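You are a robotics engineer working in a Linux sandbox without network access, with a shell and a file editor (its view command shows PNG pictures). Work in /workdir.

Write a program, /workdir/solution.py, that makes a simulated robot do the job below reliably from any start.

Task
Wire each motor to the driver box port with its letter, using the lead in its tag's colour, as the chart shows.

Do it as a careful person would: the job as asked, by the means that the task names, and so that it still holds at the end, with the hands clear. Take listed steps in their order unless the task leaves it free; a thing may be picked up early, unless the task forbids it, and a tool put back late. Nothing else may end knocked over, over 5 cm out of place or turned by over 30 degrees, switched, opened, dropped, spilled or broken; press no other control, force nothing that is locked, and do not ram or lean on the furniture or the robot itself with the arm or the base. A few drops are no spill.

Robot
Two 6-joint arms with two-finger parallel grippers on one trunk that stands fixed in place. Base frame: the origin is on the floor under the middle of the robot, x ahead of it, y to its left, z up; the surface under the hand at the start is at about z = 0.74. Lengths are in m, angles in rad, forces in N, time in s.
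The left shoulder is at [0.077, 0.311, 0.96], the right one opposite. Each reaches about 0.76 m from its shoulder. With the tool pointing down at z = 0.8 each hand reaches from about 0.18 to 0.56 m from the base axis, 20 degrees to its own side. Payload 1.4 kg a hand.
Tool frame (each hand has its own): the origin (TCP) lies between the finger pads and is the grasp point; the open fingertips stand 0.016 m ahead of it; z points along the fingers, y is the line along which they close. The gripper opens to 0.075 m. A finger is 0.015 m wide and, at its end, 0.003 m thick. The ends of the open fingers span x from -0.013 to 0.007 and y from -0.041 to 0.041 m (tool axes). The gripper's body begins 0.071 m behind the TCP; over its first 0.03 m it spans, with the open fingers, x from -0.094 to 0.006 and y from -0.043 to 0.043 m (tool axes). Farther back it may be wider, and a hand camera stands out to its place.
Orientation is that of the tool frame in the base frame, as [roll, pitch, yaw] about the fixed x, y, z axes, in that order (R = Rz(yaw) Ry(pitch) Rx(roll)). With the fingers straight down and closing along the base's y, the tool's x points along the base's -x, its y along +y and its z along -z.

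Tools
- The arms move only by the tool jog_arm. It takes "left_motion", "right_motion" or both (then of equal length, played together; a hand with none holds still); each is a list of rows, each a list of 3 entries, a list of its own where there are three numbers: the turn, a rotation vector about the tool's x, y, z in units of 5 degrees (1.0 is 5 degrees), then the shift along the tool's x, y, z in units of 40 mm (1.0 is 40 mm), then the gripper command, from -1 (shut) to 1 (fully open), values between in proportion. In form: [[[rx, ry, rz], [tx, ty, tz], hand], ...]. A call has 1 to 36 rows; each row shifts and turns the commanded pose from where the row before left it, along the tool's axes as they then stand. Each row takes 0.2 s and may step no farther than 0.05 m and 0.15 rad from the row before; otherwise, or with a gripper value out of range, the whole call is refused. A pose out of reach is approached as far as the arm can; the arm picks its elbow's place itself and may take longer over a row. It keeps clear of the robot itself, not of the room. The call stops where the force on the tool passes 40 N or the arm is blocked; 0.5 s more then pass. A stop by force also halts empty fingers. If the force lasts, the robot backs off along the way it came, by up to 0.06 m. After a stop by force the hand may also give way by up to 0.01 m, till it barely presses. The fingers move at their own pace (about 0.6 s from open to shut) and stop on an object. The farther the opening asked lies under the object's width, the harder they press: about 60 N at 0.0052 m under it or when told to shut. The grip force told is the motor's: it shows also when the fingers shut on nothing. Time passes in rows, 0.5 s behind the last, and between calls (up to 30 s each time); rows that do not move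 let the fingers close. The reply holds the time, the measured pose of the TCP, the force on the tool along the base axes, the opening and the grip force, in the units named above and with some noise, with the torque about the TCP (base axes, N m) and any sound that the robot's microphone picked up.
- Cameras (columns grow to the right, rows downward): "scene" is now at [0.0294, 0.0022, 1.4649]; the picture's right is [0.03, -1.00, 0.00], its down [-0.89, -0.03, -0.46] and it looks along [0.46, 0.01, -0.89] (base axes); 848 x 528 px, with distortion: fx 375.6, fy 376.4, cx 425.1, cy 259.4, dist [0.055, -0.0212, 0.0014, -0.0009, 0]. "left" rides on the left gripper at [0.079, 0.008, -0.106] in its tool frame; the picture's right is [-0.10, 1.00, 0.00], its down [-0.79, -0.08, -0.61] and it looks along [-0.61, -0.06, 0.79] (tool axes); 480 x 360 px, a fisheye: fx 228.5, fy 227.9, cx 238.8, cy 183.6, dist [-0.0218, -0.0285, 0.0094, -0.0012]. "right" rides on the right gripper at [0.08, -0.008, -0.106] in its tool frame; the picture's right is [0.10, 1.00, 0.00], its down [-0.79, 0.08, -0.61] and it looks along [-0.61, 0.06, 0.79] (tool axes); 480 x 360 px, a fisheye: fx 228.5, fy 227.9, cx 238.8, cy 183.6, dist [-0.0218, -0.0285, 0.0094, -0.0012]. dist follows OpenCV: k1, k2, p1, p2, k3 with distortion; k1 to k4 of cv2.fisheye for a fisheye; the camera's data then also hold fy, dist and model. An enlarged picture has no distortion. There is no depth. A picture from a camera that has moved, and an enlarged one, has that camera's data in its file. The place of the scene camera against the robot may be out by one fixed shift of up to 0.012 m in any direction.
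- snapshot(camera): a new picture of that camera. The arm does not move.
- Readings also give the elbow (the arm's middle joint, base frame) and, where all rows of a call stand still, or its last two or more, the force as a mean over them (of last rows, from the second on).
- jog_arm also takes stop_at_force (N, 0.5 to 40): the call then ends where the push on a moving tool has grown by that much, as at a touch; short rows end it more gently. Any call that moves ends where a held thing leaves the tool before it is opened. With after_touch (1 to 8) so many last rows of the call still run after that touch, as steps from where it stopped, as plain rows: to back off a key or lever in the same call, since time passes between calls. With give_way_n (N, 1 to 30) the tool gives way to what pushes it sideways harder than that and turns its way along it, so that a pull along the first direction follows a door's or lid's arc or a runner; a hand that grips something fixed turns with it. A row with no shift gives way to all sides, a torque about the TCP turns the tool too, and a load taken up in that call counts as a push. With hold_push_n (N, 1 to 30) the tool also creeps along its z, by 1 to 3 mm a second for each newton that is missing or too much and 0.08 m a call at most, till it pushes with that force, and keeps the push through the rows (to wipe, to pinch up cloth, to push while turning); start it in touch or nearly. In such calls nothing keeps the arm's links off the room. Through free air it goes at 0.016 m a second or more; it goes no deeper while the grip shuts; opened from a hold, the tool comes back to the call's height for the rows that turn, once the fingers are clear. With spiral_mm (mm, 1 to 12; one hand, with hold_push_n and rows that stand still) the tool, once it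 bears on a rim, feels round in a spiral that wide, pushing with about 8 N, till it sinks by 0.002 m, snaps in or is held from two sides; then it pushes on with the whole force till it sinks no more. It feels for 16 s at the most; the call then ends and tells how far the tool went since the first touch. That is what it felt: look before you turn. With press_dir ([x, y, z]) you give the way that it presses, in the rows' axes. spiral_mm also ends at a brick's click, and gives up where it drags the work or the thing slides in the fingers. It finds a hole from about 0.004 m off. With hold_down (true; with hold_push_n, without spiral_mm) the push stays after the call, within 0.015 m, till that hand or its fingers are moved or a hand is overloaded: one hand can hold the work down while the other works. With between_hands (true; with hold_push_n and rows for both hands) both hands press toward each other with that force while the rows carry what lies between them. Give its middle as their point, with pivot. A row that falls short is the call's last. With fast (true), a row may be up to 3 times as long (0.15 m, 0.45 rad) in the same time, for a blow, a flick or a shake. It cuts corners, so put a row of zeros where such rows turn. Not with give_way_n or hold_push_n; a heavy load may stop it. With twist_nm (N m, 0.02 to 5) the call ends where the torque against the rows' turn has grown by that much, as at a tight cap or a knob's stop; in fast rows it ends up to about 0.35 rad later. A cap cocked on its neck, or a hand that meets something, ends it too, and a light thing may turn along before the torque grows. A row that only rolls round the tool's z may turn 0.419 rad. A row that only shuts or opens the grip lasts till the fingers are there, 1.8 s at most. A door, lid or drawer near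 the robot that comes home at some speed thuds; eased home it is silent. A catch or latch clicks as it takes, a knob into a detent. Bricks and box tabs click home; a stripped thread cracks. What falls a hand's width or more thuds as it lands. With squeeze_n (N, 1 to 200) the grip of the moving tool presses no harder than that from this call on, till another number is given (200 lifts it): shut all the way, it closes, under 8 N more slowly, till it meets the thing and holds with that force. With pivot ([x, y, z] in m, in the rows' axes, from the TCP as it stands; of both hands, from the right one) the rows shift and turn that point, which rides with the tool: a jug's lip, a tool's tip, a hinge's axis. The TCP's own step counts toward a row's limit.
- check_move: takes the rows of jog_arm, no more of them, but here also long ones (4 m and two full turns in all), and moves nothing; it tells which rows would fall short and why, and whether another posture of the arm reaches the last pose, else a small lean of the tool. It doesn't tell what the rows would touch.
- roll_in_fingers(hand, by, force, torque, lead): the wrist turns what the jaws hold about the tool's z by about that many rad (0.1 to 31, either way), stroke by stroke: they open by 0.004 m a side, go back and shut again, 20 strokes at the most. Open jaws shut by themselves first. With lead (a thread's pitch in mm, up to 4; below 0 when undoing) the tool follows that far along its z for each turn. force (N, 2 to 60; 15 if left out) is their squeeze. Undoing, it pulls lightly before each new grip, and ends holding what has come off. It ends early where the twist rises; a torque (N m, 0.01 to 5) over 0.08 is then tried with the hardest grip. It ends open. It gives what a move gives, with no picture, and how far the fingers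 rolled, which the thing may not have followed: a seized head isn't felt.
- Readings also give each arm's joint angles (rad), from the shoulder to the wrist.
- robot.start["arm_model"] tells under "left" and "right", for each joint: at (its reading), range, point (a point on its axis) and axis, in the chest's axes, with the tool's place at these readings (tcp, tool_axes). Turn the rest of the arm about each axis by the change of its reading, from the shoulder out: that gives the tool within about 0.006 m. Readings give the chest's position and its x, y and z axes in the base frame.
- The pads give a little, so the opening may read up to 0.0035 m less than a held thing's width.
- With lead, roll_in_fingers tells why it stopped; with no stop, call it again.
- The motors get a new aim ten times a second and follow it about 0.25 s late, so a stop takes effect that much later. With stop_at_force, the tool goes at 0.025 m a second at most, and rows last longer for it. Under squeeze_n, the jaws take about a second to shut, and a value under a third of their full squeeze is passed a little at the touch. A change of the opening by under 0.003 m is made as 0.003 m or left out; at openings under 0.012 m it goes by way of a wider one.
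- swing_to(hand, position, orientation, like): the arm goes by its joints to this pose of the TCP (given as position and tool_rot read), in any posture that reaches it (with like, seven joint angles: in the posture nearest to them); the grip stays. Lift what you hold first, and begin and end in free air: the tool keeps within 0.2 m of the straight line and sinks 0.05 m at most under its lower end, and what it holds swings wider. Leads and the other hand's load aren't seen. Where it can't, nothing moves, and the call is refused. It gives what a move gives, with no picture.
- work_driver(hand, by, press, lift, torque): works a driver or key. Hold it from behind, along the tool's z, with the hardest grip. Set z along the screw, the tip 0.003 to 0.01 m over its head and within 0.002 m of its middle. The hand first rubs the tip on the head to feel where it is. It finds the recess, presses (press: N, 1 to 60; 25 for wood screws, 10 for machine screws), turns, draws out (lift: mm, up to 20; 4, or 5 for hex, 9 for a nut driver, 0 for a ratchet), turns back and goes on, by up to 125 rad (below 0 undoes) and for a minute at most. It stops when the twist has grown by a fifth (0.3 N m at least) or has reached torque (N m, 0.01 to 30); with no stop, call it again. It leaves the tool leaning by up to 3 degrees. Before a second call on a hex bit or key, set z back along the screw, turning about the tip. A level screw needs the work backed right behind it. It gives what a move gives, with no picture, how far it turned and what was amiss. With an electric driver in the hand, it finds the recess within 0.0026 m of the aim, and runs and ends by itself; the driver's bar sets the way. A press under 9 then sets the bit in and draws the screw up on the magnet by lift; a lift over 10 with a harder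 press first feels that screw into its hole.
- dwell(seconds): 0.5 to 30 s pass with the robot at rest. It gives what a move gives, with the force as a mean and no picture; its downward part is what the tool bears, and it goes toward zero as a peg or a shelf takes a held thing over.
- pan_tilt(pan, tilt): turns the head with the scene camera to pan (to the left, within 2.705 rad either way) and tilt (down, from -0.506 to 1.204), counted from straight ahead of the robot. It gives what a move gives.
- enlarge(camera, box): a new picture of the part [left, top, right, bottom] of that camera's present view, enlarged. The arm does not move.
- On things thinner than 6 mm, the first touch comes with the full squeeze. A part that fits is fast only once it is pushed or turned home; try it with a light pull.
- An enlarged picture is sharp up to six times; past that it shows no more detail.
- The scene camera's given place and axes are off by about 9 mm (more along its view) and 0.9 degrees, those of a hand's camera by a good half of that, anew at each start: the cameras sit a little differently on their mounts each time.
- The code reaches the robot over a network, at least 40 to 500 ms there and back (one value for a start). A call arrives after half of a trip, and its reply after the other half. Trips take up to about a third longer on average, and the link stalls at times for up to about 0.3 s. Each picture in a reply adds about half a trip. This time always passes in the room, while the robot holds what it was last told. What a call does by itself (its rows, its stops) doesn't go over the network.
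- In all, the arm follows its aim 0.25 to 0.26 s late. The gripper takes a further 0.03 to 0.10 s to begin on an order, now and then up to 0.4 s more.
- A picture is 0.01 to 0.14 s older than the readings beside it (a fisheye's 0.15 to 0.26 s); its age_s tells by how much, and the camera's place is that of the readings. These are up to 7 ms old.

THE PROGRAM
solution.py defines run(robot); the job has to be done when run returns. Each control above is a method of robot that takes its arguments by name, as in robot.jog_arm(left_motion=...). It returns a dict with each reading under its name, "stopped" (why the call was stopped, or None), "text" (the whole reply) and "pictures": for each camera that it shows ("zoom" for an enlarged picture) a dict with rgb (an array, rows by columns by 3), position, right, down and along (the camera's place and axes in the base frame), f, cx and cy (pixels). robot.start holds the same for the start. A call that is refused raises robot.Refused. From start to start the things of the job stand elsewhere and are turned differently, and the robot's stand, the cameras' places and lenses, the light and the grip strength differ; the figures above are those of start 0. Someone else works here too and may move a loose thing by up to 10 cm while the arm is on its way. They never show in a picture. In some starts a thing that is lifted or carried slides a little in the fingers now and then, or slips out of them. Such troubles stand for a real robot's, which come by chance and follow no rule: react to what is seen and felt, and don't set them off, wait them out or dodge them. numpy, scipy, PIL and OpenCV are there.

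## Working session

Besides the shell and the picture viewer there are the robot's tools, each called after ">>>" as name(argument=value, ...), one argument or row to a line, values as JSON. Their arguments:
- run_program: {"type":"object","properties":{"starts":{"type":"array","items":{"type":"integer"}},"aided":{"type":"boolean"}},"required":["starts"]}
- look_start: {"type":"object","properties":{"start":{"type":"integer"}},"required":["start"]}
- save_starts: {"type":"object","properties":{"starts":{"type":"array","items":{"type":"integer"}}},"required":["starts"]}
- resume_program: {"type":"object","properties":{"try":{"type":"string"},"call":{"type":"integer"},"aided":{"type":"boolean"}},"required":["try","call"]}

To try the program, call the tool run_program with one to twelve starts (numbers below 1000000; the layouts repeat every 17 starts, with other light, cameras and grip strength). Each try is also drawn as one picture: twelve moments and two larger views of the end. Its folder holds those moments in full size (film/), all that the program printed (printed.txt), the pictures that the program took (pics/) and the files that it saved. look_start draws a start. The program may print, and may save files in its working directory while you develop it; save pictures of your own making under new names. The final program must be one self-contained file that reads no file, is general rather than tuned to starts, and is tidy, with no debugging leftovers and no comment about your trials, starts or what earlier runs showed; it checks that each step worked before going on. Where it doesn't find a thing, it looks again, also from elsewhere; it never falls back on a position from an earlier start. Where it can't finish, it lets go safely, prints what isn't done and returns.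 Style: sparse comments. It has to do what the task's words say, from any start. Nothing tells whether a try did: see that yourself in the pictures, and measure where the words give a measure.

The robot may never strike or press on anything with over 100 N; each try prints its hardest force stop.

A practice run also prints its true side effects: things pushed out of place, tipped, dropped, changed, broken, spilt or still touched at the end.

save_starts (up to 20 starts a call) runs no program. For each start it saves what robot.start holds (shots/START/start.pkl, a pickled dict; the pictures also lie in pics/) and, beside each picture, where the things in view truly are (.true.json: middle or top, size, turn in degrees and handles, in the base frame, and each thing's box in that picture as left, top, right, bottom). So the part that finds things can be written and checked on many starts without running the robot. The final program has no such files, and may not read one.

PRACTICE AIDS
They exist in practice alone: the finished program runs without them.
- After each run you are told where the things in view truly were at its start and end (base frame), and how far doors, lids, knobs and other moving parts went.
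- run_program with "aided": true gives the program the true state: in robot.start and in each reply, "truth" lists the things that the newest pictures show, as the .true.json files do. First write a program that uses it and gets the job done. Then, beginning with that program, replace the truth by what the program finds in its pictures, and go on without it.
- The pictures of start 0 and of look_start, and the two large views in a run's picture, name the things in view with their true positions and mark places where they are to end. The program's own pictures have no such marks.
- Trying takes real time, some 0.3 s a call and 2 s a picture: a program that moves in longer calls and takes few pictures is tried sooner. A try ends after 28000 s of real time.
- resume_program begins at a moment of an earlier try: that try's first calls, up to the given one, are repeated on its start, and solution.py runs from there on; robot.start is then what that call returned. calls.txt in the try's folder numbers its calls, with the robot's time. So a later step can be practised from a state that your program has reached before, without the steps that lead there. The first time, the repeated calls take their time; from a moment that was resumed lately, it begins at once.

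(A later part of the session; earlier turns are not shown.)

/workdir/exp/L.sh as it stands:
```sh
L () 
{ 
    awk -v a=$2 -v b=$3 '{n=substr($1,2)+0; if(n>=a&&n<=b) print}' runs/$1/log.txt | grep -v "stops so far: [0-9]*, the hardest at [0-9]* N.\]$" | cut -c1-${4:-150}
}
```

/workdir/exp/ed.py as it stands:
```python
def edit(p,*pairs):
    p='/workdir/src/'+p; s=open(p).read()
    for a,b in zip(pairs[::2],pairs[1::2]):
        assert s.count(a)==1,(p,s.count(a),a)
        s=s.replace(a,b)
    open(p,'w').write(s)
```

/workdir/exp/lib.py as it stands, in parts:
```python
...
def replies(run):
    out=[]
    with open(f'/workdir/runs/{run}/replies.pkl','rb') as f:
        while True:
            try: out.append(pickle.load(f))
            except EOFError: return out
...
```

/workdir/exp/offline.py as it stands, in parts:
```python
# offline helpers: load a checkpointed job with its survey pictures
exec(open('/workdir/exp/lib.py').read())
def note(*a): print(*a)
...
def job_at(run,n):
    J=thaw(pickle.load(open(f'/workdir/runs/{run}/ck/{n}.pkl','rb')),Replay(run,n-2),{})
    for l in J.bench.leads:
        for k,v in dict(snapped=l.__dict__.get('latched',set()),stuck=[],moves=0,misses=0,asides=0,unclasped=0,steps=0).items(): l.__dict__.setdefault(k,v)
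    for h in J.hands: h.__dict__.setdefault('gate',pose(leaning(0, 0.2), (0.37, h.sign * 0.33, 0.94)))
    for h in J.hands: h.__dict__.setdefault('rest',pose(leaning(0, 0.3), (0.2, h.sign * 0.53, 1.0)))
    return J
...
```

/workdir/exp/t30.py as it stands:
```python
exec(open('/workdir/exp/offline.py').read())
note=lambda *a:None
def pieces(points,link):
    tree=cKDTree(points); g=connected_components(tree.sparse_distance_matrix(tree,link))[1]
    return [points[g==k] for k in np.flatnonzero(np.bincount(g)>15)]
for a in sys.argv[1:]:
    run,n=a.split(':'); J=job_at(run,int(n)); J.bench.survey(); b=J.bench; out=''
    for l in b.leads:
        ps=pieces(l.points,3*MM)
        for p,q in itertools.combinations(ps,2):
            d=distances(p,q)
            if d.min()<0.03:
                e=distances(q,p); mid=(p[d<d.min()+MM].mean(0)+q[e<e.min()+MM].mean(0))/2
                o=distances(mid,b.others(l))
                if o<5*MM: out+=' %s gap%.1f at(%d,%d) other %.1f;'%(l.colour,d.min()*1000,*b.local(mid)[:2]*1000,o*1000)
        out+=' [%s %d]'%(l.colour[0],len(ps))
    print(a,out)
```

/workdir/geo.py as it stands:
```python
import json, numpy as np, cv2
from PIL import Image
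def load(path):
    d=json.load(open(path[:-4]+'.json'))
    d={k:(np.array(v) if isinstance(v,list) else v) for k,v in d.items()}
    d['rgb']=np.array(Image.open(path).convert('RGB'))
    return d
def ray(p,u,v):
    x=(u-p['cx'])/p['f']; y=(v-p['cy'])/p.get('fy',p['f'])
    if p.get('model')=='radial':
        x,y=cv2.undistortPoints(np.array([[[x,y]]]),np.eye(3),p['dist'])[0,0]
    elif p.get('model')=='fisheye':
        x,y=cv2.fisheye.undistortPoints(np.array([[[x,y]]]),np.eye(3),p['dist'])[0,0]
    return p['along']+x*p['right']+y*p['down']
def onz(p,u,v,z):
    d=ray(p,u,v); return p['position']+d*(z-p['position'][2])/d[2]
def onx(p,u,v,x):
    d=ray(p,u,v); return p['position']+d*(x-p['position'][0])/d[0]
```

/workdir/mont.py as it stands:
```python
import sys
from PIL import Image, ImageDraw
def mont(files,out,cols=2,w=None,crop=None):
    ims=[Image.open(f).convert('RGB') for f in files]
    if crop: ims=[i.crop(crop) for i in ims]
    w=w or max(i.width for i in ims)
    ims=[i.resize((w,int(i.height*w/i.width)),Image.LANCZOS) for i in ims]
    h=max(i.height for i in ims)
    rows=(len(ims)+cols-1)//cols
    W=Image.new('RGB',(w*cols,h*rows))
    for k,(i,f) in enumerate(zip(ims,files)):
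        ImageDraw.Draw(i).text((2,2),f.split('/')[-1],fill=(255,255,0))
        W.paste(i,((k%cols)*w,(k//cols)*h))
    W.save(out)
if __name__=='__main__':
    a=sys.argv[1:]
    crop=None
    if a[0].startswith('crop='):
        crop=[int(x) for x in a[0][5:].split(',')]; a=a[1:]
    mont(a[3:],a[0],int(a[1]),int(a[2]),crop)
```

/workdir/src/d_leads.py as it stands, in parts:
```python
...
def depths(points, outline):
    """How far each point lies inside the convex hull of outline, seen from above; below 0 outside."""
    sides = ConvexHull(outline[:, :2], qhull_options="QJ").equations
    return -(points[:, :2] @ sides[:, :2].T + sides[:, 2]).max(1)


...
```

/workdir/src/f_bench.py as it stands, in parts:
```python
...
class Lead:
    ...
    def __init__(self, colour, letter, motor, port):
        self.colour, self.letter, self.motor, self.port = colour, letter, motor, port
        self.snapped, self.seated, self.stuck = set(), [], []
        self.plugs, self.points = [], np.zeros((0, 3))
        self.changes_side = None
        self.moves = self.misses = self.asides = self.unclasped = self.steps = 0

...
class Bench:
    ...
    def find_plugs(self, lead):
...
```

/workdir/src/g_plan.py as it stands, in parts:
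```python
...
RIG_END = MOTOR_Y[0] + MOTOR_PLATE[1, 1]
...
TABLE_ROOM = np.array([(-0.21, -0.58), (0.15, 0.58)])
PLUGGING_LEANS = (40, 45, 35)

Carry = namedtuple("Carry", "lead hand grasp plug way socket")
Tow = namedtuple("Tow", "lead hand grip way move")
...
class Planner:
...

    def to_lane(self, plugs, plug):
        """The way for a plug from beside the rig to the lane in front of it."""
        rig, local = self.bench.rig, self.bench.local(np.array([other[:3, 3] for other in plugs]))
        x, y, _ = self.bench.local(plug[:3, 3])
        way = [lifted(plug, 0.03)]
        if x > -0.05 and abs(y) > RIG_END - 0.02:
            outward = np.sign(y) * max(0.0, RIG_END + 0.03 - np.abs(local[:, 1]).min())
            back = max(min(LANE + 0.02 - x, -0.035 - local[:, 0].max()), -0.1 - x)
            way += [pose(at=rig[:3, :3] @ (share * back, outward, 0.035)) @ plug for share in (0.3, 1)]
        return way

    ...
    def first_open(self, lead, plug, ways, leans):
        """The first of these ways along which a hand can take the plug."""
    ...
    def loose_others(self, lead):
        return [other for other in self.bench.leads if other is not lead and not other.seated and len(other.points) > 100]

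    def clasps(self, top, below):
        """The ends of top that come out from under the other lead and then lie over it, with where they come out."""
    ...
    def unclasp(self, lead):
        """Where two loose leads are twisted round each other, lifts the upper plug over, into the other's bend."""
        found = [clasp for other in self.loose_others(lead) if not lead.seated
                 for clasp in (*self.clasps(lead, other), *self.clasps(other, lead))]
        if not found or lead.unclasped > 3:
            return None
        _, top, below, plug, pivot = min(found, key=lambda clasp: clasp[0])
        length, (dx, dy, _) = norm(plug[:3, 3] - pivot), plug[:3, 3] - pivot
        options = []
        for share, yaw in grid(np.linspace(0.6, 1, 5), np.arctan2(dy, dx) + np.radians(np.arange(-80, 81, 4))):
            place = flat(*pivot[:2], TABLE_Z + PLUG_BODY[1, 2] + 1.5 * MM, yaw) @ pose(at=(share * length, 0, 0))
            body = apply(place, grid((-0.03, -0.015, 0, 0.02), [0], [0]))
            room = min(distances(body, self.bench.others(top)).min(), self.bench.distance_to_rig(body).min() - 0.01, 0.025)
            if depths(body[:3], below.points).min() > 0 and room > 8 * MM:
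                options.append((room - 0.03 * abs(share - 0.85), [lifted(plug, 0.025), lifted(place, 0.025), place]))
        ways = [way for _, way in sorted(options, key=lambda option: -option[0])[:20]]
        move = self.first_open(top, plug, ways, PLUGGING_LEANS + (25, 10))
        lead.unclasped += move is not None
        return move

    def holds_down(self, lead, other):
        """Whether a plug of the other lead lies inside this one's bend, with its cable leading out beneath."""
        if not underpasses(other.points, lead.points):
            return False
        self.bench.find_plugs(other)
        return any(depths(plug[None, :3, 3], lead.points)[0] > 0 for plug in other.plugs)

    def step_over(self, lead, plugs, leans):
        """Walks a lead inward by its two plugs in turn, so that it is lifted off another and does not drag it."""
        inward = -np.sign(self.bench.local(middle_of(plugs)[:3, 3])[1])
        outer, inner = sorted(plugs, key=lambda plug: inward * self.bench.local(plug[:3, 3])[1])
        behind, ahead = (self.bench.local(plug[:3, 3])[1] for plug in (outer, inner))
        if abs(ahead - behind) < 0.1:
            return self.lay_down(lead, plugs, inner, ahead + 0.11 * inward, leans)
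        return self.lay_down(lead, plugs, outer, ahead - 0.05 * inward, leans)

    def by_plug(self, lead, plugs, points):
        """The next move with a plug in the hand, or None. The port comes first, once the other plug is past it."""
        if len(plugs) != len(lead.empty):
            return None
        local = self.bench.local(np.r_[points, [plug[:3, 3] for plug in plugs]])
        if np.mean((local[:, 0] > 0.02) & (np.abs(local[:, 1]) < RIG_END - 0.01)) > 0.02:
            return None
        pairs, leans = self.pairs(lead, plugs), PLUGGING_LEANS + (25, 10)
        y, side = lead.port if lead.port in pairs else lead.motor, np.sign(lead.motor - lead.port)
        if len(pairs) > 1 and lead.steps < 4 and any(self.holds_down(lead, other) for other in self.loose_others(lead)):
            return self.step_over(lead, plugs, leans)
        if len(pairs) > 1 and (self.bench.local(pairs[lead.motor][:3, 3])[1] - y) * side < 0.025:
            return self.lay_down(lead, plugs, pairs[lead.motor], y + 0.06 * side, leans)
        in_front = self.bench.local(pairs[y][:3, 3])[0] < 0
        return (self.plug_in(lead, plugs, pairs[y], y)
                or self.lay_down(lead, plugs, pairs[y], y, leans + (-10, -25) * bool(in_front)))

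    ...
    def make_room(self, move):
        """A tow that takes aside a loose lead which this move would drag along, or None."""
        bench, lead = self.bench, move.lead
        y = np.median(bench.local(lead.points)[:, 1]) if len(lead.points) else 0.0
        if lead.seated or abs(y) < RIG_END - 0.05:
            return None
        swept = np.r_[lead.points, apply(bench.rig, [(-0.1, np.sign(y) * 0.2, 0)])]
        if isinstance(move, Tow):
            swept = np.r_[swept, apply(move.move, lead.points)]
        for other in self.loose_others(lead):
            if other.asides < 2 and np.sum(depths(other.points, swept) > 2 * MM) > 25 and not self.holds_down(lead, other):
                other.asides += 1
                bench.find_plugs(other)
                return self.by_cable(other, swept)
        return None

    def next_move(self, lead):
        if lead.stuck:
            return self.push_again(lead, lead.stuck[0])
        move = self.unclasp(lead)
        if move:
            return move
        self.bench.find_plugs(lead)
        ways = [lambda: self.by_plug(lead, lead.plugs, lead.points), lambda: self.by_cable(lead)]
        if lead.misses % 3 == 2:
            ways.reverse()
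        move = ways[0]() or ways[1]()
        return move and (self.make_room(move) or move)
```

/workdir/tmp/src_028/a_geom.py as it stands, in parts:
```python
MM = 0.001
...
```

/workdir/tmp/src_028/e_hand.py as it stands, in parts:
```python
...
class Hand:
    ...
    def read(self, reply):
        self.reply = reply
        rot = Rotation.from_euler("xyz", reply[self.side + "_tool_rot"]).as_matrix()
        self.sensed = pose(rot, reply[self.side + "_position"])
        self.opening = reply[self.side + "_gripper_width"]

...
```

View /workdir/tmp/a.png

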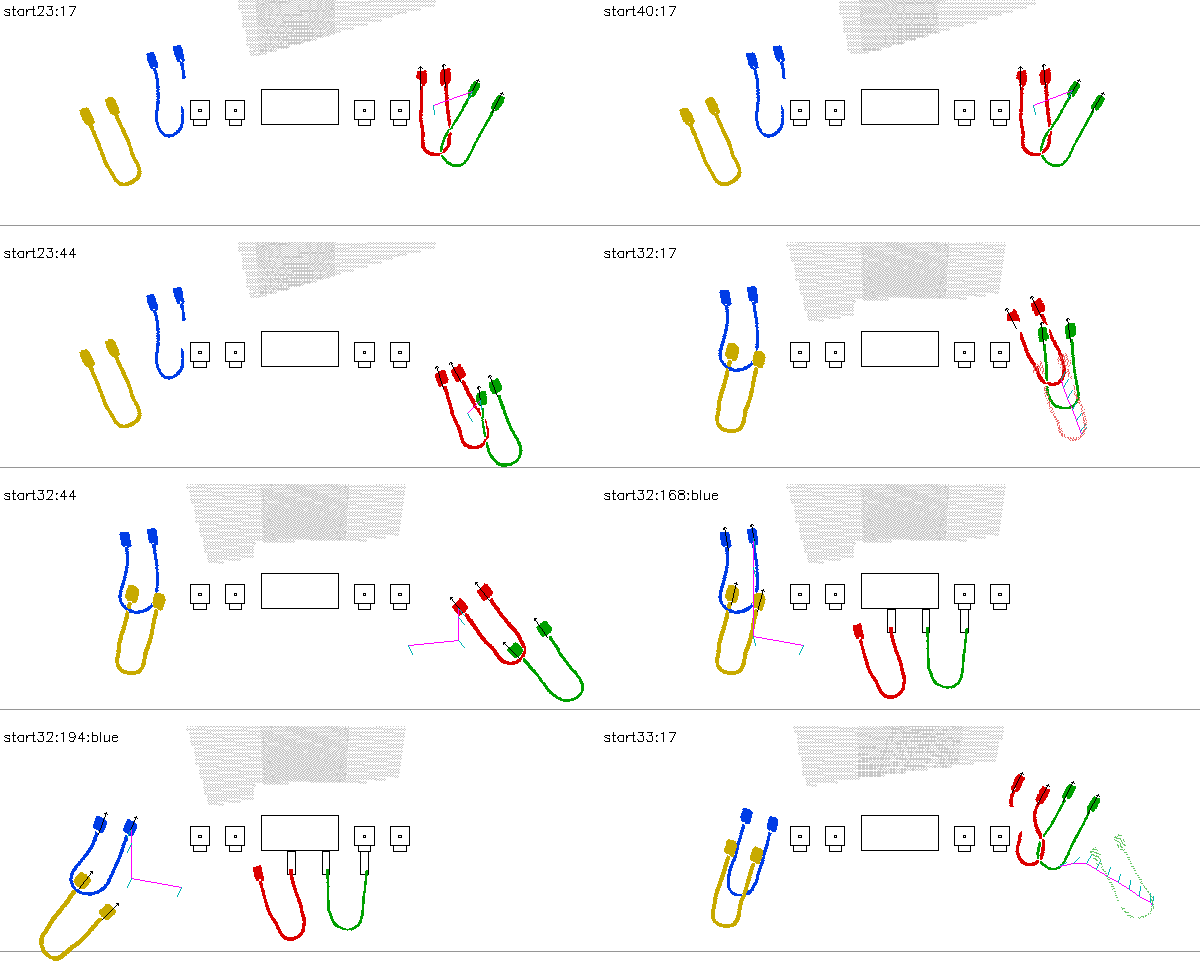

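```bash
cd /workdir; cat > /tmp/e.py <<'E'
exec(open('exp/ed.py').read())
edit('g_plan.py','''        found = [clasp for other in self.loose_others(lead) if not lead.seated
                 for clasp in (*self.clasps(lead, other), *self.clasps(other, lead))]
        if not found or lead.unclasped > 3:
''','''        found = [clasp for other in self.loose_others(lead) for clasp in (*self.clasps(lead, other), *self.clasps(other, lead))]
        if not found:
''','''        move = self.first_open(top, plug, ways, PLUGGING_LEANS + (25, 10))
        lead.unclasped += move is not None
        return move
''','''        return self.first_open(top, plug, ways, CARRYING_LEANS)
''','''PLUGGING_LEANS = (40, 45, 35)
''','''PLUGGING_LEANS = (40, 45, 35)
CARRYING_LEANS = PLUGGING_LEANS + (25, 10)
''','''    def step_over(self, lead, plugs, leans):
        """Walks a lead inward by its two plugs in turn, so that it is lifted off another and does not drag it."""
''','''    def step_over(self, lead):
        """Walks a lead inward by its two plugs in turn, so that it is lifted off another and does not drag it."""
        plugs, leans = lead.plugs, CARRYING_LEANS
        hooked = any(other.asides and self.holds_down(lead, other) for other in self.loose_others(lead))
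        if not hooked or len(plugs) < 2 or self.behind_rig(plugs, lead.points):
            return None
''','''        if len(plugs) != len(lead.empty):
            return None
        local = self.bench.local(np.r_[points, [plug[:3, 3] for plug in plugs]])
        if np.mean((local[:, 0] > 0.02) & (np.abs(local[:, 1]) < RIG_END - 0.01)) > 0.02:
            return None
        pairs, leans = self.pairs(lead, plugs), PLUGGING_LEANS + (25, 10)
''','''        if len(plugs) != len(lead.empty) or self.behind_rig(plugs, points):
            return None
        pairs, leans = self.pairs(lead, plugs), CARRYING_LEANS
''','''        if len(pairs) > 1 and lead.steps < 4 and any(self.holds_down(lead, other) for other in self.loose_others(lead)):
            return self.step_over(lead, plugs, leans)
''','','''    def to_lane(self, plugs, plug):''','''    def behind_rig(self, plugs, points):
        local = self.bench.local(np.r_[points, [plug[:3, 3] for plug in plugs]])
        return np.mean((local[:, 0] > 0.02) & (np.abs(local[:, 1]) < RIG_END - 0.01)) > 0.02

    def to_lane(self, plugs, plug):''','''            if other.asides < 2 and np.sum(depths(other.points, swept) > 2 * MM) > 25 and not self.holds_down(lead, other):
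''','''            if np.sum(depths(other.points, swept) > 2 * MM) > 25 and other.asides < (1 if self.holds_down(lead, other) else 2):
''','''        move = self.unclasp(lead)
        if move:
            return move
        self.bench.find_plugs(lead)
''','''        self.bench.find_plugs(lead)
        if not lead.seated and lead.untangles < 6 and len(lead.points) > 100:
            move = self.unclasp(lead) or self.step_over(lead)
            if move:
                lead.untangles += 1
                return move
''')
edit('f_bench.py','self.unclasped = self.steps = 0','self.untangles = 0')
E
python3 /tmp/e.py; sed -i 's/unclasped=0,steps=0/untangles=0/' exp/offline.py; python3 exp/t7.py 028_start23:17 028_start32:17 028_start32:31 028_start32:168:blue 028_start32:181:blue 028_start33:17; ./build.sh "LIMIT=900"
```

```text
start23:17 red 2 CARRY green right lean 40 None (75,-379,-28)>(44,-293,9) 2.1s
start32:17 red 2 TOW green right (-66,-391,168)>(-135,-568,-162) 3.7s
start32:31 red 2 CARRY red right lean 40 None (51,-297,38)>(-79,-187,25) 1.7s
start32:168:blue blue 2 TOW yellow left (-121,400,-163)>(-144,527,167) 5.5s
start32:181:blue blue 2 CARRY blue left lean 40 None (106,337,-14)>(-80,227,-24) 2.6s
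start33:17 red 2 TOW green right (-33,-350,122)>(-118,-556,178) 4.2s
```

>>> run_program(
  starts=[6,23,40,15,32,49],
  aided=true,
)

```text
start 6: the program ran to its end; ended at 479 s after 433 calls; force stops 0; side effects: none; picture: runs/029_start6/film.png
truly, at the start (base frame, m): red lead middle [0.512, -0.297, 0.744]; red plug middle [0.609, -0.266, 0.746], turned -89.0 degrees; red plug middle [0.613, -0.318, 0.746], turned -85.0 degrees; yellow lead middle [0.446, 0.399, 0.743]; yellow plug middle [0.526, 0.465, 0.746], turned -68.0 degrees; yellow plug middle [0.549, 0.409, 0.746], turned -68.0 degrees; green lead middle [0.484, -0.358, 0.744]; green plug middle [0.556, -0.432, 0.746], turned -119.0 degrees; green plug middle [0.586, -0.379, 0.747], turned -118.0 degrees; blue lead middle [0.558, 0.284, 0.743]; blue plug middle [0.664, 0.265, 0.746], turned -75.0 degrees; blue plug middle [0.649, 0.322, 0.746], turned -75.0 degrees
truly, at the end (base frame, m): red lead middle [0.412, 0.12, 0.759]; red plug middle [0.497, 0.22, 0.776], turned -90.0 degrees; red plug middle [0.497, 0.019, 0.776], turned -91.0 degrees; yellow lead middle [0.4, 0.099, 0.759]; yellow plug middle [0.497, 0.142, 0.776], turned -90.0 degrees; yellow plug middle [0.497, 0.057, 0.776], turned -90.0 degrees; green lead middle [0.4, -0.101, 0.759]; green plug middle [0.497, -0.143, 0.776], turned -88.0 degrees; green plug middle [0.497, -0.057, 0.776], turned -89.0 degrees; blue lead middle [0.412, -0.115, 0.76]; blue plug middle [0.497, -0.22, 0.776], turned -90.0 degrees; blue plug middle [0.497, -0.019, 0.776], turned -89.0 degrees

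start 23: the program ran to its end; ended at 621 s after 586 calls; force stops 0; side effects: none; picture: runs/029_start23/film.png
truly, at the start (base frame, m): red lead middle [0.512, -0.297, 0.744]; red plug middle [0.609, -0.266, 0.746], turned -89.0 degrees; red plug middle [0.613, -0.318, 0.746], turned -85.0 degrees; yellow lead middle [0.446, 0.399, 0.743]; yellow plug middle [0.526, 0.465, 0.746], turned -68.0 degrees; yellow plug middle [0.549, 0.409, 0.746], turned -68.0 degrees; green lead middle [0.484, -0.358, 0.744]; green plug middle [0.556, -0.432, 0.746], turned -119.0 degrees; green plug middle [0.586, -0.379, 0.747], turned -118.0 degrees; blue lead middle [0.558, 0.284, 0.743]; blue plug middle [0.664, 0.265, 0.746], turned -75.0 degrees; blue plug middle [0.649, 0.322, 0.746], turned -75.0 degrees
truly, at the end (base frame, m): red lead middle [0.411, 0.12, 0.764]; red plug middle [0.497, 0.22, 0.776], turned -90.0 degrees; red plug middle [0.497, 0.019, 0.776], turned -92.0 degrees; yellow lead middle [0.4, 0.101, 0.759]; yellow plug middle [0.497, 0.142, 0.776], turned -91.0 degrees; yellow plug middle [0.497, 0.057, 0.776], turned -90.0 degrees; green lead middle [0.4, -0.098, 0.76]; green plug middle [0.497, -0.142, 0.775], turned -91.0 degrees; green plug middle [0.497, -0.057, 0.776], turned -89.0 degrees; blue lead middle [0.413, -0.114, 0.759]; blue plug middle [0.497, -0.22, 0.776], turned -91.0 degrees; blue plug middle [0.497, -0.019, 0.776], turned -89.0 degrees
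Trying again: the fingers do not get around the red plug
Trying again: the red plug is not in the fingers as it should be
Trying again: the fingers do not get around the red plug

start 40: the program ran to its end; ended at 489 s after 445 calls; force stops 1, the hardest at 40 N; side effects: none; picture: runs/029_start40/film.png
truly, at the start (base frame, m): red lead middle [0.512, -0.297, 0.744]; red plug middle [0.609, -0.266, 0.746], turned -89.0 degrees; red plug middle [0.613, -0.318, 0.746], turned -85.0 degrees; yellow lead middle [0.446, 0.399, 0.743]; yellow plug middle [0.526, 0.465, 0.746], turned -68.0 degrees; yellow plug middle [0.549, 0.409, 0.746], turned -68.0 degrees; green lead middle [0.484, -0.358, 0.744]; green plug middle [0.556, -0.432, 0.746], turned -119.0 degrees; green plug middle [0.586, -0.379, 0.747], turned -118.0 degrees; blue lead middle [0.558, 0.284, 0.743]; blue plug middle [0.664, 0.265, 0.746], turned -75.0 degrees; blue plug middle [0.649, 0.322, 0.746], turned -75.0 degrees
truly, at the end (base frame, m): red lead middle [0.412, 0.119, 0.758]; red plug middle [0.497, 0.22, 0.776], turned -90.0 degrees; red plug middle [0.497, 0.019, 0.776], turned -91.0 degrees; yellow lead middle [0.4, 0.099, 0.759]; yellow plug middle [0.497, 0.142, 0.776], turned -90.0 degrees; yellow plug middle [0.497, 0.057, 0.776], turned -90.0 degrees; green lead middle [0.4, -0.098, 0.759]; green plug middle [0.497, -0.142, 0.776], turned -91.0 degrees; green plug middle [0.497, -0.057, 0.776], turned -90.0 degrees; blue lead middle [0.412, -0.116, 0.759]; blue plug middle [0.497, -0.22, 0.776], turned -91.0 degrees; blue plug middle [0.496, -0.02, 0.776], turned -86.0 degrees
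Trying again: the fingers do not get around the red plug

start 15: the program ran to its end; ended at 652 s after 484 calls; force stops 0; side effects: none; picture: runs/029_start15/film.png
truly, at the start (base frame, m): red lead middle [0.537, -0.317, 0.744]; red plug middle [0.613, -0.248, 0.746], turned -64.0 degrees; red plug middle [0.639, -0.302, 0.746], turned -64.0 degrees; yellow lead middle [0.436, 0.363, 0.743]; yellow plug middle [0.54, 0.366, 0.746], turned -105.0 degrees; yellow plug middle [0.524, 0.308, 0.746], turned -105.0 degrees; green lead middle [0.485, -0.355, 0.743]; green plug middle [0.586, -0.373, 0.746], turned -83.0 degrees; green plug middle [0.579, -0.313, 0.746], turned -83.0 degrees; blue lead middle [0.566, 0.351, 0.745]; blue plug middle [0.667, 0.321, 0.746], turned -84.0 degrees; blue plug middle [0.66, 0.381, 0.746], turned -84.0 degrees
truly, at the end (base frame, m): red lead middle [0.412, 0.119, 0.759]; red plug middle [0.497, 0.22, 0.776], turned -90.0 degrees; red plug middle [0.497, 0.019, 0.776], turned -91.0 degrees; yellow lead middle [0.4, 0.097, 0.758]; yellow plug middle [0.497, 0.142, 0.776], turned -90.0 degrees; yellow plug middle [0.497, 0.057, 0.776], turned -89.0 degrees; green lead middle [0.4, -0.099, 0.759]; green plug middle [0.497, -0.142, 0.776], turned -91.0 degrees; green plug middle [0.497, -0.057, 0.776], turned -91.0 degrees; blue lead middle [0.411, -0.119, 0.757]; blue plug middle [0.497, -0.22, 0.776], turned -90.0 degrees; blue plug middle [0.496, -0.021, 0.776], turned -84.0 degrees
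Trying again: the red plug is no longer between the fingers
Trying again: the fingers do not get around the red plug

start 32: the program ran to its end; ended at 626 s after 463 calls; force stops 0; side effects: none; picture: runs/029_start32/film.png
truly, at the start (base frame, m): red lead middle [0.537, -0.317, 0.744]; red plug middle [0.613, -0.248, 0.746], turned -64.0 degrees; red plug middle [0.639, -0.302, 0.746], turned -64.0 degrees; yellow lead middle [0.436, 0.363, 0.743]; yellow plug middle [0.54, 0.366, 0.746], turned -105.0 degrees; yellow plug middle [0.524, 0.308, 0.746], turned -105.0 degrees; green lead middle [0.485, -0.355, 0.743]; green plug middle [0.586, -0.373, 0.746], turned -83.0 degrees; green plug middle [0.579, -0.313, 0.746], turned -83.0 degrees; blue lead middle [0.566, 0.351, 0.745]; blue plug middle [0.667, 0.321, 0.746], turned -84.0 degrees; blue plug middle [0.66, 0.381, 0.746], turned -84.0 degrees
truly, at the end (base frame, m): red lead middle [0.412, 0.119, 0.759]; red plug middle [0.497, 0.22, 0.776], turned -90.0 degrees; red plug middle [0.497, 0.019, 0.776], turned -91.0 degrees; yellow lead middle [0.4, 0.097, 0.759]; yellow plug middle [0.497, 0.142, 0.776], turned -89.0 degrees; yellow plug middle [0.497, 0.057, 0.776], turned -90.0 degrees; green lead middle [0.4, -0.101, 0.758]; green plug middle [0.497, -0.142, 0.776], turned -90.0 degrees; green plug middle [0.497, -0.057, 0.776], turned -91.0 degrees; blue lead middle [0.412, -0.116, 0.758]; blue plug middle [0.497, -0.22, 0.776], turned -91.0 degrees; blue plug middle [0.497, -0.02, 0.776], turned -89.0 degrees
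Trying again: the blue plug is no longer between the fingers

start 49: the program ran to its end; ended at 458 s after 420 calls; force stops 0; side effects: none; picture: runs/029_start49/film.png
truly, at the start (base frame, m): red lead middle [0.537, -0.317, 0.744]; red plug middle [0.613, -0.248, 0.746], turned -64.0 degrees; red plug middle [0.639, -0.302, 0.746], turned -64.0 degrees; yellow lead middle [0.436, 0.363, 0.743]; yellow plug middle [0.54, 0.366, 0.746], turned -105.0 degrees; yellow plug middle [0.524, 0.308, 0.746], turned -105.0 degrees; green lead middle [0.485, -0.355, 0.743]; green plug middle [0.586, -0.373, 0.746], turned -83.0 degrees; green plug middle [0.579, -0.313, 0.746], turned -83.0 degrees; blue lead middle [0.566, 0.351, 0.745]; blue plug middle [0.667, 0.321, 0.746], turned -84.0 degrees; blue plug middle [0.66, 0.381, 0.746], turned -84.0 degrees; wiring chart middle [0.731, 0.006, 0.873], turned -81.0 degrees
truly, at the end (base frame, m): red lead middle [0.412, 0.12, 0.759]; red plug middle [0.497, 0.22, 0.776], turned -90.0 degrees; red plug middle [0.497, 0.02, 0.776], turned -93.0 degrees; yellow lead middle [0.4, 0.098, 0.759]; yellow plug middle [0.497, 0.142, 0.776], turned -90.0 degrees; yellow plug middle [0.497, 0.057, 0.776], turned -90.0 degrees; green lead middle [0.4, -0.099, 0.759]; green plug middle [0.497, -0.142, 0.776], turned -90.0 degrees; green plug middle [0.497, -0.057, 0.776], turned -91.0 degrees; blue lead middle [0.412, -0.116, 0.757]; blue plug middle [0.497, -0.22, 0.776], turned -90.0 degrees; blue plug middle [0.497, -0.019, 0.776], turned -90.0 degrees
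```

```bash
cd /workdir; for s in 6 23 40 15 32 49; do N=26 python3 exp/brief.py 029_start$s | cut -c1-170; done
```

```text
029_start6 
#17 18s CARRY green r None (76,-380,-29°)>(44,-294,10°)
#33 36s TOW green r  (-107,-363,108°)>(-191,-510,145°)
#46 55s CARRY red r None (29,-289,17°)>(-80,-179,25°)
#62 73s CARRY red r None (18,-342,-7°)>(-80,-221,45°)
#80 94s TOW red r  (-188,-334,172°)>(-197,-383,180°)
#93 110s CARRY red r None (-119,-237,40°)>(-80,79,45°)
#109 131s CARRY red r 0.019 (-66,-215,-57°)>(-58,19,0°) t(-1,-1) 11N:-3/-6 15N:0S/-3
#149 173s TOW blue l  (-19,301,-127°)>(-189,301,-126°)
#162 192s CARRY blue l None (-18,294,26°)>(-80,-79,-45°)
#178 214s CARRY blue l -0.019 (-45,134,35°)>(-58,-19,0°) t(0,0) 11N:0S/-2
#213 248s CARRY red l 0.22 (-50,93,23°)>(-58,220,0°) t(-1,0) 11N:0S/-1
#247 279s CARRY blue r -0.22 (-47,-97,-17°)>(-58,-220,0°) t(0,0) 11N:-6/-7 15N:-3/-4 19N:-2S/-3
#288 324s CARRY yellow l 0.057 (39,410,23°)>(-58,57,0°) t(1,-1) 11N:-2/-5 15N:3S/0
#326 365s CARRY yellow l 0.1420 (-119,248,66°)>(-58,142,0°) t(0,0) 11N:-2S/-2
#360 400s CARRY green r -0.057 (-106,-322,54°)>(-58,-57,0°) t(0,0) 11N:-5/-6 15N:-4/-4 19N:0S/-2
#398 444s CARRY green r -0.142 (-109,-233,-58°)>(-58,-142,0°) t(0,0) 11N:-3S/-5
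#433 478s 
029_start23 
#17 18s TOW green r  (-85,-330,-120°)>(-154,-387,-96°)
#30 37s CARRY green r None (-6,-348,-11°)>(-19,-310,21°)
#46 55s TOW red r  (-93,-284,-156°)>(-177,-315,-144°)
#59 74s CARRY red r None (-46,-254,15°)>(-80,-144,25°)
#75 92s CARRY red r None (-28,-331,-13°)>(-80,-193,45°) !!99 the fingers do not get around the red plug
#102 115s CARRY red r None (-29,-326,-17°)>(-80,-193,45°)
#118 135s CARRY red r None (-83,-195,18°)>(-80,79,45°) !!141 the red plug is not in the fingers as it should be
#148 162s TOW red r  (-201,-284,162°)>(-192,-332,176°)
#160 178s TOW blue l  (-18,301,-128°)>(-188,301,-127°)
#173 199s TOW blue l  (-131,279,144°)>(-178,296,138°)
#186 218s CARRY blue l None (-7,272,13°)>(-80,-79,-45°)
#202 239s CARRY blue r -0.019 (-53,58,13°)>(-58,-19,0°) t(0,0) 11N:1S/-1
#240 276s CARRY blue r -0.22 (-38,-97,-25°)>(-58,-220,0°) t(-1,0) 11N:0S/-1
#272 306s CARRY yellow l 0.057 (39,410,23°)>(-58,57,0°) t(1,-1) 11N:2S/0
#312 344s CARRY yellow l 0.1420 (-122,252,68°)>(-58,142,0°) t(0,0) 11N:0S/-1
#352 381s TOW red r  (-176,-327,-158°)>(-200,-370,-157°)
#365 398s TOW red r  (-207,-367,-163°)>(-160,-384,-145°)
#378 416s CARRY green r -0.057 (-21,-290,27°)>(-58,-57,0°) t(1,0) 11N:-1/-6 15N:3S/1
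#414 454s CARRY green r -0.142 (-79,-296,-52°)>(-58,-142,0°) t(0,0) 11N:0S/-1
#452 488s CARRY red r None (-130,-197,46°)>(-80,99,0°)
#468 508s CARRY red r 0.019 (-134,-147,-65°)>(-58,19,0°) !!492 the fingers do not get around the red plug
#495 534s CARRY red r 0.019 (-141,-153,-66°)>(-58,19,0°) t(-1,-1) 11N:-2/-5 15N:2S/-1
#552 589s CARRY red l 0.22 (-71,98,12°)>(-58,220,0°) t(-1,0) 11N:1S/0
#586 621s 
029_start40 
#17 19s CARRY green r None (76,-380,-29°)>(45,-294,10°)
#33 38s TOW green r  (-106,-366,117°)>(-190,-513,153°)
#46 57s CARRY red r None (28,-290,17°)>(-80,-180,25°)
#62 76s CARRY red r None (16,-345,-6°)>(-80,-224,45°)
#79 97s TOW red r  (-189,-327,168°)>(-198,-376,177°) [86:stopped in row 1 (right hand): the force on the tool passed its limit at 40 N (the reading]
#94 116s CARRY red r None (-102,-240,36°)>(-80,79,45°) !!118 the fingers do not get around the red plug
#121 141s CARRY red r None (-102,-240,35°)>(-80,79,45°)
#137 161s CARRY red r 0.019 (-61,-209,-55°)>(-58,19,0°) t(0,0) 11N:-1S/-4
#172 198s TOW blue l  (-18,301,-129°)>(-188,301,-128°)
#185 218s CARRY blue l None (-19,266,16°)>(-80,-79,-45°)
#201 238s CARRY blue l -0.019 (-55,156,45°)>(-58,-19,0°) t(0,0) 11N:0S/-2
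#239 276s CARRY red l 0.22 (-50,93,16°)>(-58,220,0°) t(0,0) 11N:-1S/-2
#273 309s CARRY blue r -0.22 (-50,-91,-14°)>(-58,-220,0°) t(1,0) 11N:-1S/-2
#309 344s CARRY yellow l 0.057 (39,410,23°)>(-58,57,0°) t(0,0) 11N:1S/-1
#341 379s CARRY yellow l 0.1420 (-113,252,65°)>(-58,142,0°) t(0,0) 11N:0S/-2
#377 415s CARRY green r -0.057 (-105,-326,54°)>(-58,-57,0°) t(0,0) 11N:-2/-3 15N:2S/0
#411 454s CARRY green r -0.142 (-112,-235,-61°)>(-58,-142,0°) t(0,0) 11N:-2S/-3
#445 489s 
029_start15 
#17 22s TOW green r  (-67,-392,170°)>(-44,-578,-139°)
#31 47s CARRY red r None (62,-298,45°)>(-80,-188,25°)
#47 70s CARRY red r None (55,-345,-5°)>(-80,-230,25°)
#63 94s CARRY red r None (-80,-227,6°)>(-80,79,45°) !!71 the red plug is no longer between the fingers
#74 109s CARRY red r None (-80,-215,6°)>(-80,79,45°) !!90 the fingers do not get around the red plug
#93 132s TOW red r  (-196,-292,172°)>(-205,-341,-179°)
#106 152s CARRY red r None (-117,-202,38°)>(-80,79,45°)
#123 177s CARRY red r 0.019 (-64,-206,-55°)>(-58,19,0°) t(-2,-3) 11N:-9/-20 t(0,0) 11N:-1S/-3
#173 239s TOW yellow l  (-121,401,-164°)>(-190,459,-171°)
#186 261s CARRY blue l None (100,334,-6°)>(-80,224,-25°)
#203 287s CARRY blue l None (44,396,13°)>(-80,272,-25°)
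#221 315s CARRY blue l None (-85,244,-14°)>(-80,-79,-45°)
#238 340s CARRY blue l -0.019 (-60,186,50°)>(-58,-19,0°) t(0,0) 11N:-1S/-3
#273 385s CARRY red l 0.22 (-44,93,11°)>(-58,220,0°) t(0,0) 11N:-2S/-2
#305 424s CARRY blue r -0.22 (-63,-84,-10°)>(-58,-220,0°) t(-1,1) 11N:-2S/-3
#339 465s CARRY yellow l 0.057 (-76,338,-24°)>(-58,57,0°) t(0,0) 11N:-2/-5 15N:1S/-1
#379 518s CARRY yellow l 0.1420 (-110,212,56°)>(-58,142,0°) t(0,0) 11N:-2S/-3
#412 561s CARRY green r -0.057 (-90,-335,84°)>(-58,-57,0°) t(0,0) 11N:1S/-1
#452 609s CARRY green r -0.142 (-88,-251,-59°)>(-58,-142,0°) t(0,1) 11N:-2S/-4
#484 650s 
029_start32 
#17 24s TOW green r  (-67,-392,170°)>(-136,-569,-161°)
#31 47s TOW green r  (-156,-514,-125°)>(-206,-574,-116°)
#44 68s CARRY red r None (2,-352,37°)>(-80,-242,25°)
#60 92s CARRY red r None (17,-403,-4°)>(-80,-290,25°)
#76 114s CARRY red r None (-84,-255,20°)>(-80,79,45°)
#92 139s CARRY red r 0.019 (-72,-120,-28°)>(-58,19,0°) t(2,0) 11N:-1S/-4
#126 182s TOW yellow l  (-122,401,-163°)>(-191,458,-170°)
#139 202s CARRY blue l None (97,334,-3°)>(-80,224,-25°)
#155 226s CARRY blue l None (42,394,11°)>(-80,272,-25°)
#173 254s CARRY blue l None (-87,246,-15°)>(-80,-79,-45°)
#190 279s CARRY blue l -0.019 (-62,180,46°)>(-58,-19,0°) t(0,0) 11N:-3/-6 15N:0S/-2
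#224 327s CARRY red l 0.22 (-53,96,20°)>(-58,220,0°) t(1,0) 11N:-1S/-2
#256 366s CARRY blue r -0.22 (-64,-86,-11°)>(-58,-220,0°) !!263 the blue plug is no longer between the fingers
#266 380s CARRY blue r -0.22 (-64,-86,-11°)>(-58,-220,0°) t(0,0) 11N:-3S/-4
#300 420s CARRY yellow l 0.057 (-80,336,-26°)>(-58,57,0°) t(1,0) 11N:-3/-6 15N:0S/-1
#334 467s CARRY yellow l 0.1420 (-121,216,60°)>(-58,142,0°) t(1,-2) 11N:-9/-20 t(0,0) 11N:-3S/-4
#392 533s CARRY green r -0.057 (-133,-387,60°)>(-58,-57,0°) t(0,0) 11N:-2/-4 15N:0S/-2
#427 581s CARRY green r -0.142 (-127,-260,-72°)>(-58,-142,0°) t(0,1) 11N:-2S/-4
#463 625s 
029_start49 
#17 20s TOW green r  (-71,-391,161°)>(-140,-568,-170°)
#31 40s CARRY red r None (43,-307,38°)>(-80,-197,25°)
#48 59s CARRY red r None (10,-355,-4°)>(-80,-247,45°)
#64 79s CARRY red r None (-89,-228,28°)>(-80,79,45°)
#80 99s CARRY red r 0.019 (-63,-207,-54°)>(-58,19,0°) t(0,0) 11N:-1S/-2
#115 134s TOW yellow l  (-119,401,-170°)>(-142,528,162°)
#128 153s CARRY blue l None (111,336,-13°)>(-80,226,-25°)
#145 174s CARRY blue l None (53,394,15°)>(-80,271,-25°)
#161 193s CARRY blue l None (-86,239,-18°)>(-80,-79,-45°)
#177 213s CARRY blue l -0.019 (-64,225,67°)>(-58,-19,0°) t(0,-1) 11N:-2/-6 15N:1S/-1
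#216 254s CARRY red l 0.22 (-49,92,16°)>(-58,220,0°) t(0,0) 11N:-1S/-2
#248 285s CARRY blue r -0.22 (-68,-86,-13°)>(-58,-220,0°) t(0,0) 11N:-2S/-3
#284 317s CARRY yellow l 0.057 (-84,367,-49°)>(-58,57,0°) t(0,0) 11N:-2/-4 15N:2S/0
#320 356s CARRY yellow l 0.1420 (-116,216,58°)>(-58,142,0°) t(0,0) 11N:-1S/-2
#352 388s CARRY green r -0.057 (-131,-341,76°)>(-58,-57,0°) t(0,0) 11N:0S/-2
#386 423s CARRY green r -0.142 (-115,-259,-68°)>(-58,-142,0°) t(0,0) 11N:-1S/-3
#420 457s 
```

```bash
cd /workdir; python3 exp/t14.py 029_start6:17 029_start6:33 029_start6:46 029_start6:62 029_start6:80 029_start6:93 029_start23:46 029_start23:59 029_start23:102 029_start23:118 029_start23:148 029_start15:47 029_start15:186 029_start15:203 029_start15:221 029_start15:238 >/dev/null
```

```text
(no output)
```

View /workdir/tmp/a.png

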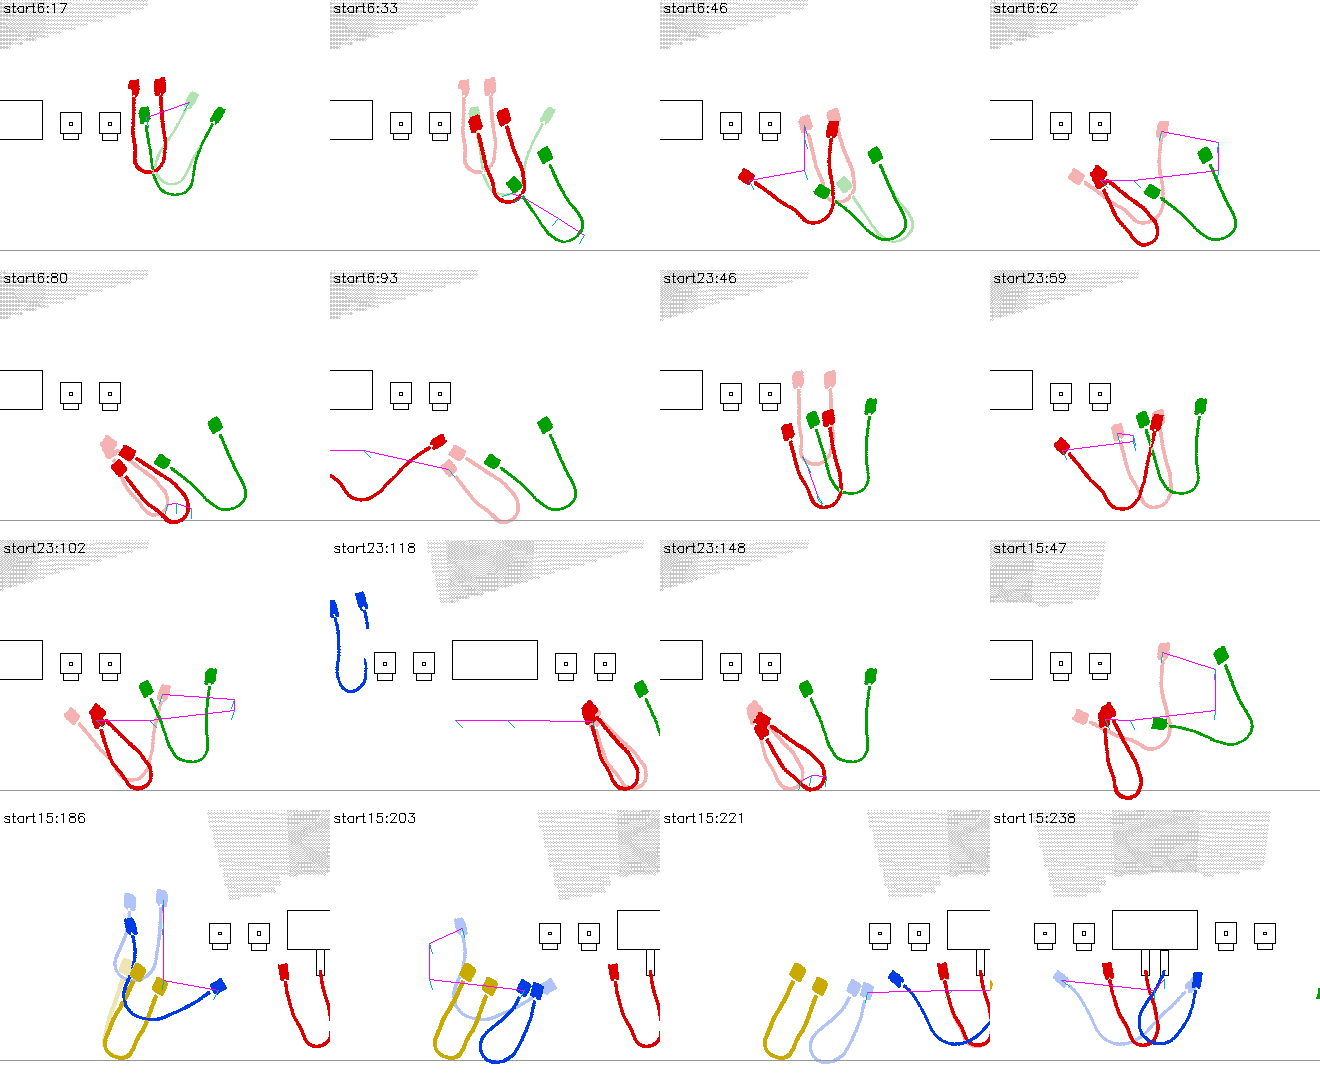

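```bash
cd /workdir; python3 exp/t30.py 029_start23:17 029_start32:31 | cut -c1-250; . exp/L.sh; L 029_start40 79 90 260; L 029_start32 256 264; python3 - <<'E'
import cv2,numpy as np,glob
ims=[]
for r in ('029_start15','029_start40'):
    ck=sorted(int(f.split('/')[-1][:-4]) for f in glob.glob(f'runs/{r}/ck/*.pkl'))[-1]
    a=cv2.imread(f'runs/{r}/p/{ck:04d}_scene.jpg')[110:400,0:340]
    ims.append(cv2.resize(a,None,fx=1.6,fy=1.6,interpolation=cv2.INTER_CUBIC))
cv2.imwrite('tmp/a.png',np.hstack(ims))
E
```

```text
[79 97s] CHECKPOINT 79 
[79 97s] plug red [ -63.8 -217.3    6.6] [ 0.  -0.7 51.2] 0.77 0.97
[80 97s] check right hand would fall short: row 6 (row 6: the arm would meet the robot's body; short by 0.004 m and 0.0 rad; another posture of the arm reaches the last pose)
[81 97s] TOW red right [-189.1 -327.3   16. ] [180.   15.  167.6] [-188.2 -346.4   62. ] [-168.5    6.2  174.5] [-197.8 -376.2   19. ] [180.   15.  176.7]
[83 102s]  cable [-3.2 -4.7  2. ]
[86 107s]    SAYS ['stopped in row 1 (right hand): the force on the tool passed its limit at 40 N (the readings are from after the stop); the commanded pose is now the measured one']
[87 108s]  gripped 0.0061 [-2.2 -1.4 -1.1] [ 0.9 -0.4  0. ]
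[256 366s] CHECKPOINT 256 
[256 366s] plug blue [-64.1 -86.    6.4] [  0.   -0.4 -11.2] 0.94 0.95
[257 366s] CARRY blue right -0.22 [-64.1 -86.    6.5] [  0.    0.  -11.2] [-64.1 -86.   36.5] [  0.    0.  -11.2] [ -80. -200.   55.] [0. 0. 0.] [ -58
[259 372s]  seen [-1.   1.5 -2.2] [-0.2  0.   0.6] 1.00 0.93
[261 374s]  plug 1.00 0.92 [-0.3 -0.2 -9.9] miss [-0.3  0.8 19.3]
[263 375s] SETBACK the blue plug is no longer between the fingersTraceback (most recent call last):
  File "/workdir/exp/t30.py", line 7, in <module>
    run,n=a.split(':'); J=job_at(run,int(n)); J.bench.survey(); b=J.bench; out=''
                                              ~~~~~~~~~~~~~~^^
  File "/workdir/src/f_bench.py", line 104, in survey
    lead.points, lead.plugs = without_specks(points[self.local(points)[:, 0] < 0.3]), []
                              ~~~~~~~~~~~~~~^^^^^^^^^^^^^^^^^^^^^^^^^^^^^^^^^^^^^^^^
  File "/workdir/src/d_leads.py", line 123, in without_specks
    return np.concatenate(pieces(points, 5 * MM, 70) + [points[:0]])
                          ~~~~~~^^^^^^^^^^^^^^^^^^^^
TypeError: pieces() takes 2 positional arguments but 3 were given
```

View /workdir/tmp/a.png

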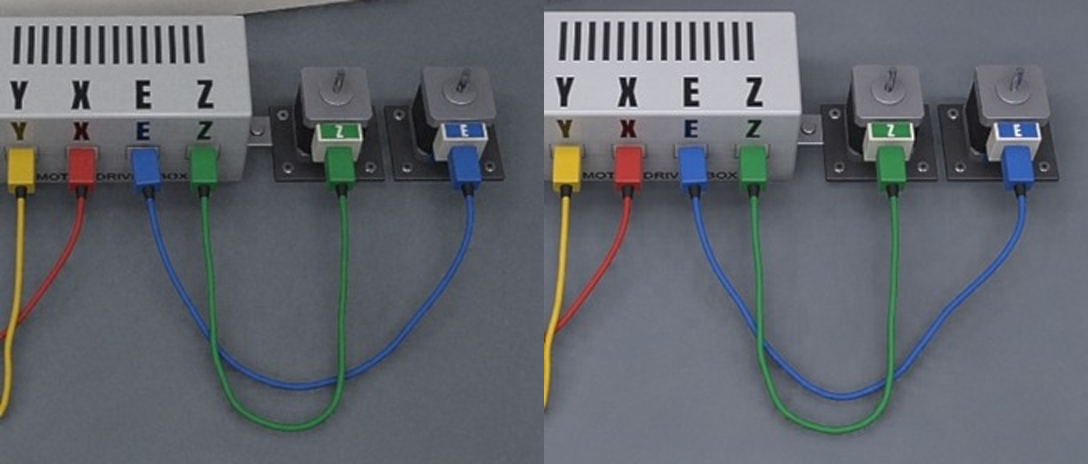

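```bash
cd /workdir; cat > exp/t31.py <<'E'
exec(open('/workdir/exp/lib.py').read())
# t31.py run colour y : truth of the plug nearest that socket over time (changes only)
run,col,y=sys.argv[1],sys.argv[2],float(sys.argv[3]); last=None; out=''
for n,name,kw,r,_ in replies(run):
    ps=[x for x in (r.get('truth') or []) if x['name']==col+' plug' and abs(x['centre'][1]-y)<0.006 and x['centre'][2]>0.77]
    if ps:
        v=(round(ps[0]['centre'][0]*1000),round(ps[0]['centre'][1]*1000),ps[0]['yaw'],ps[0].get('tilt'))
        if v!=last: out+=f' {n}:{v}'; last=v
print(run,out[-700:])
E
python3 exp/t31.py 029_start15 blue -0.019;python3 exp/t31.py 029_start40 blue -0.019; python3 exp/t31.py 029_start49 red 0.019; sed -i '/^def pieces/,+2d; s/ps=pieces(l.points,3\*MM)/ps=pieces(l.points)/' exp/t30.py;  python3 exp/t30.py 029_start23:17 029_start32:31 | cut -c1-250; python3 mont.py tmp/a.png 4 320 runs/029_start32/p/0259* runs/029_start32/p/0261* runs/029_start32/p/0263* runs/029_start32/p/0271*
```

```text
029_start15  253:(468, -21, -89.0, 91) 254:(475, -20, -89.0, 91) 256:(479, -20, -88.0, 90) 257:(481, -21, -88.0, 90) 259:(484, -19, -88.0, 90) 263:(486, -19, -88.0, 90) 265:(489, -19, -88.0, 90) 266:(496, -20, -88.0, 90) 269:(496, -20, -89.0, 91) 284:(496, -19, -89.0, 91) 316:(496, -21, -85.0, 91) 319:(496, -21, -84.0, 91)
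029_start40  215:(471, -18, -89.0, 90) 216:(475, -22, -90.0, 90) 218:(478, -19, -90.0, 90) 219:(480, -20, -89.0, 90) 221:(483, -19, -89.0, 90) 223:(485, -19, -89.0, 90) 225:(484, -19, -89.0, 90) 229:(486, -19, -89.0, 90) 231:(489, -20, -90.0, 89) 232:(496, -19, -89.0, 90) 235:(496, -19, -89.0, 91) 284:(496, -20, -87.0, 91) 285:(496, -20, -86.0, 91)
029_start49  92:(451, 16, -92.0, 90) 95:(466, 21, -91.0, 91) 96:(477, 19, -91.0, 91) 98:(482, 19, -92.0, 90) 99:(484, 18, -92.0, 90) 101:(484, 19, -92.0, 90) 105:(487, 19, -92.0, 90) 107:(489, 19, -92.0, 89) 108:(497, 19, -92.0, 90) 209:(497, 19, -91.0, 90) 227:(497, 20, -93.0, 90) 230:(497, 20, -93.0, 91) 238:(497, 20, -93.0, 90)
029_start23:17  red gap3.4 at(-60,-311) other 4.4; red gap11.7 at(-9,-329) other 0.9; [r 4] [y 1] green gap10.6 at(-61,-310) other 1.5; [g 2] [b 2]
029_start32:31  [r 3] yellow gap6.5 at(0,378) other 0.6; [y 3] green gap16.2 at(-51,-439) other 2.5; [g 3] blue gap28.1 at(24,321) other 0.3; [b 2]
```

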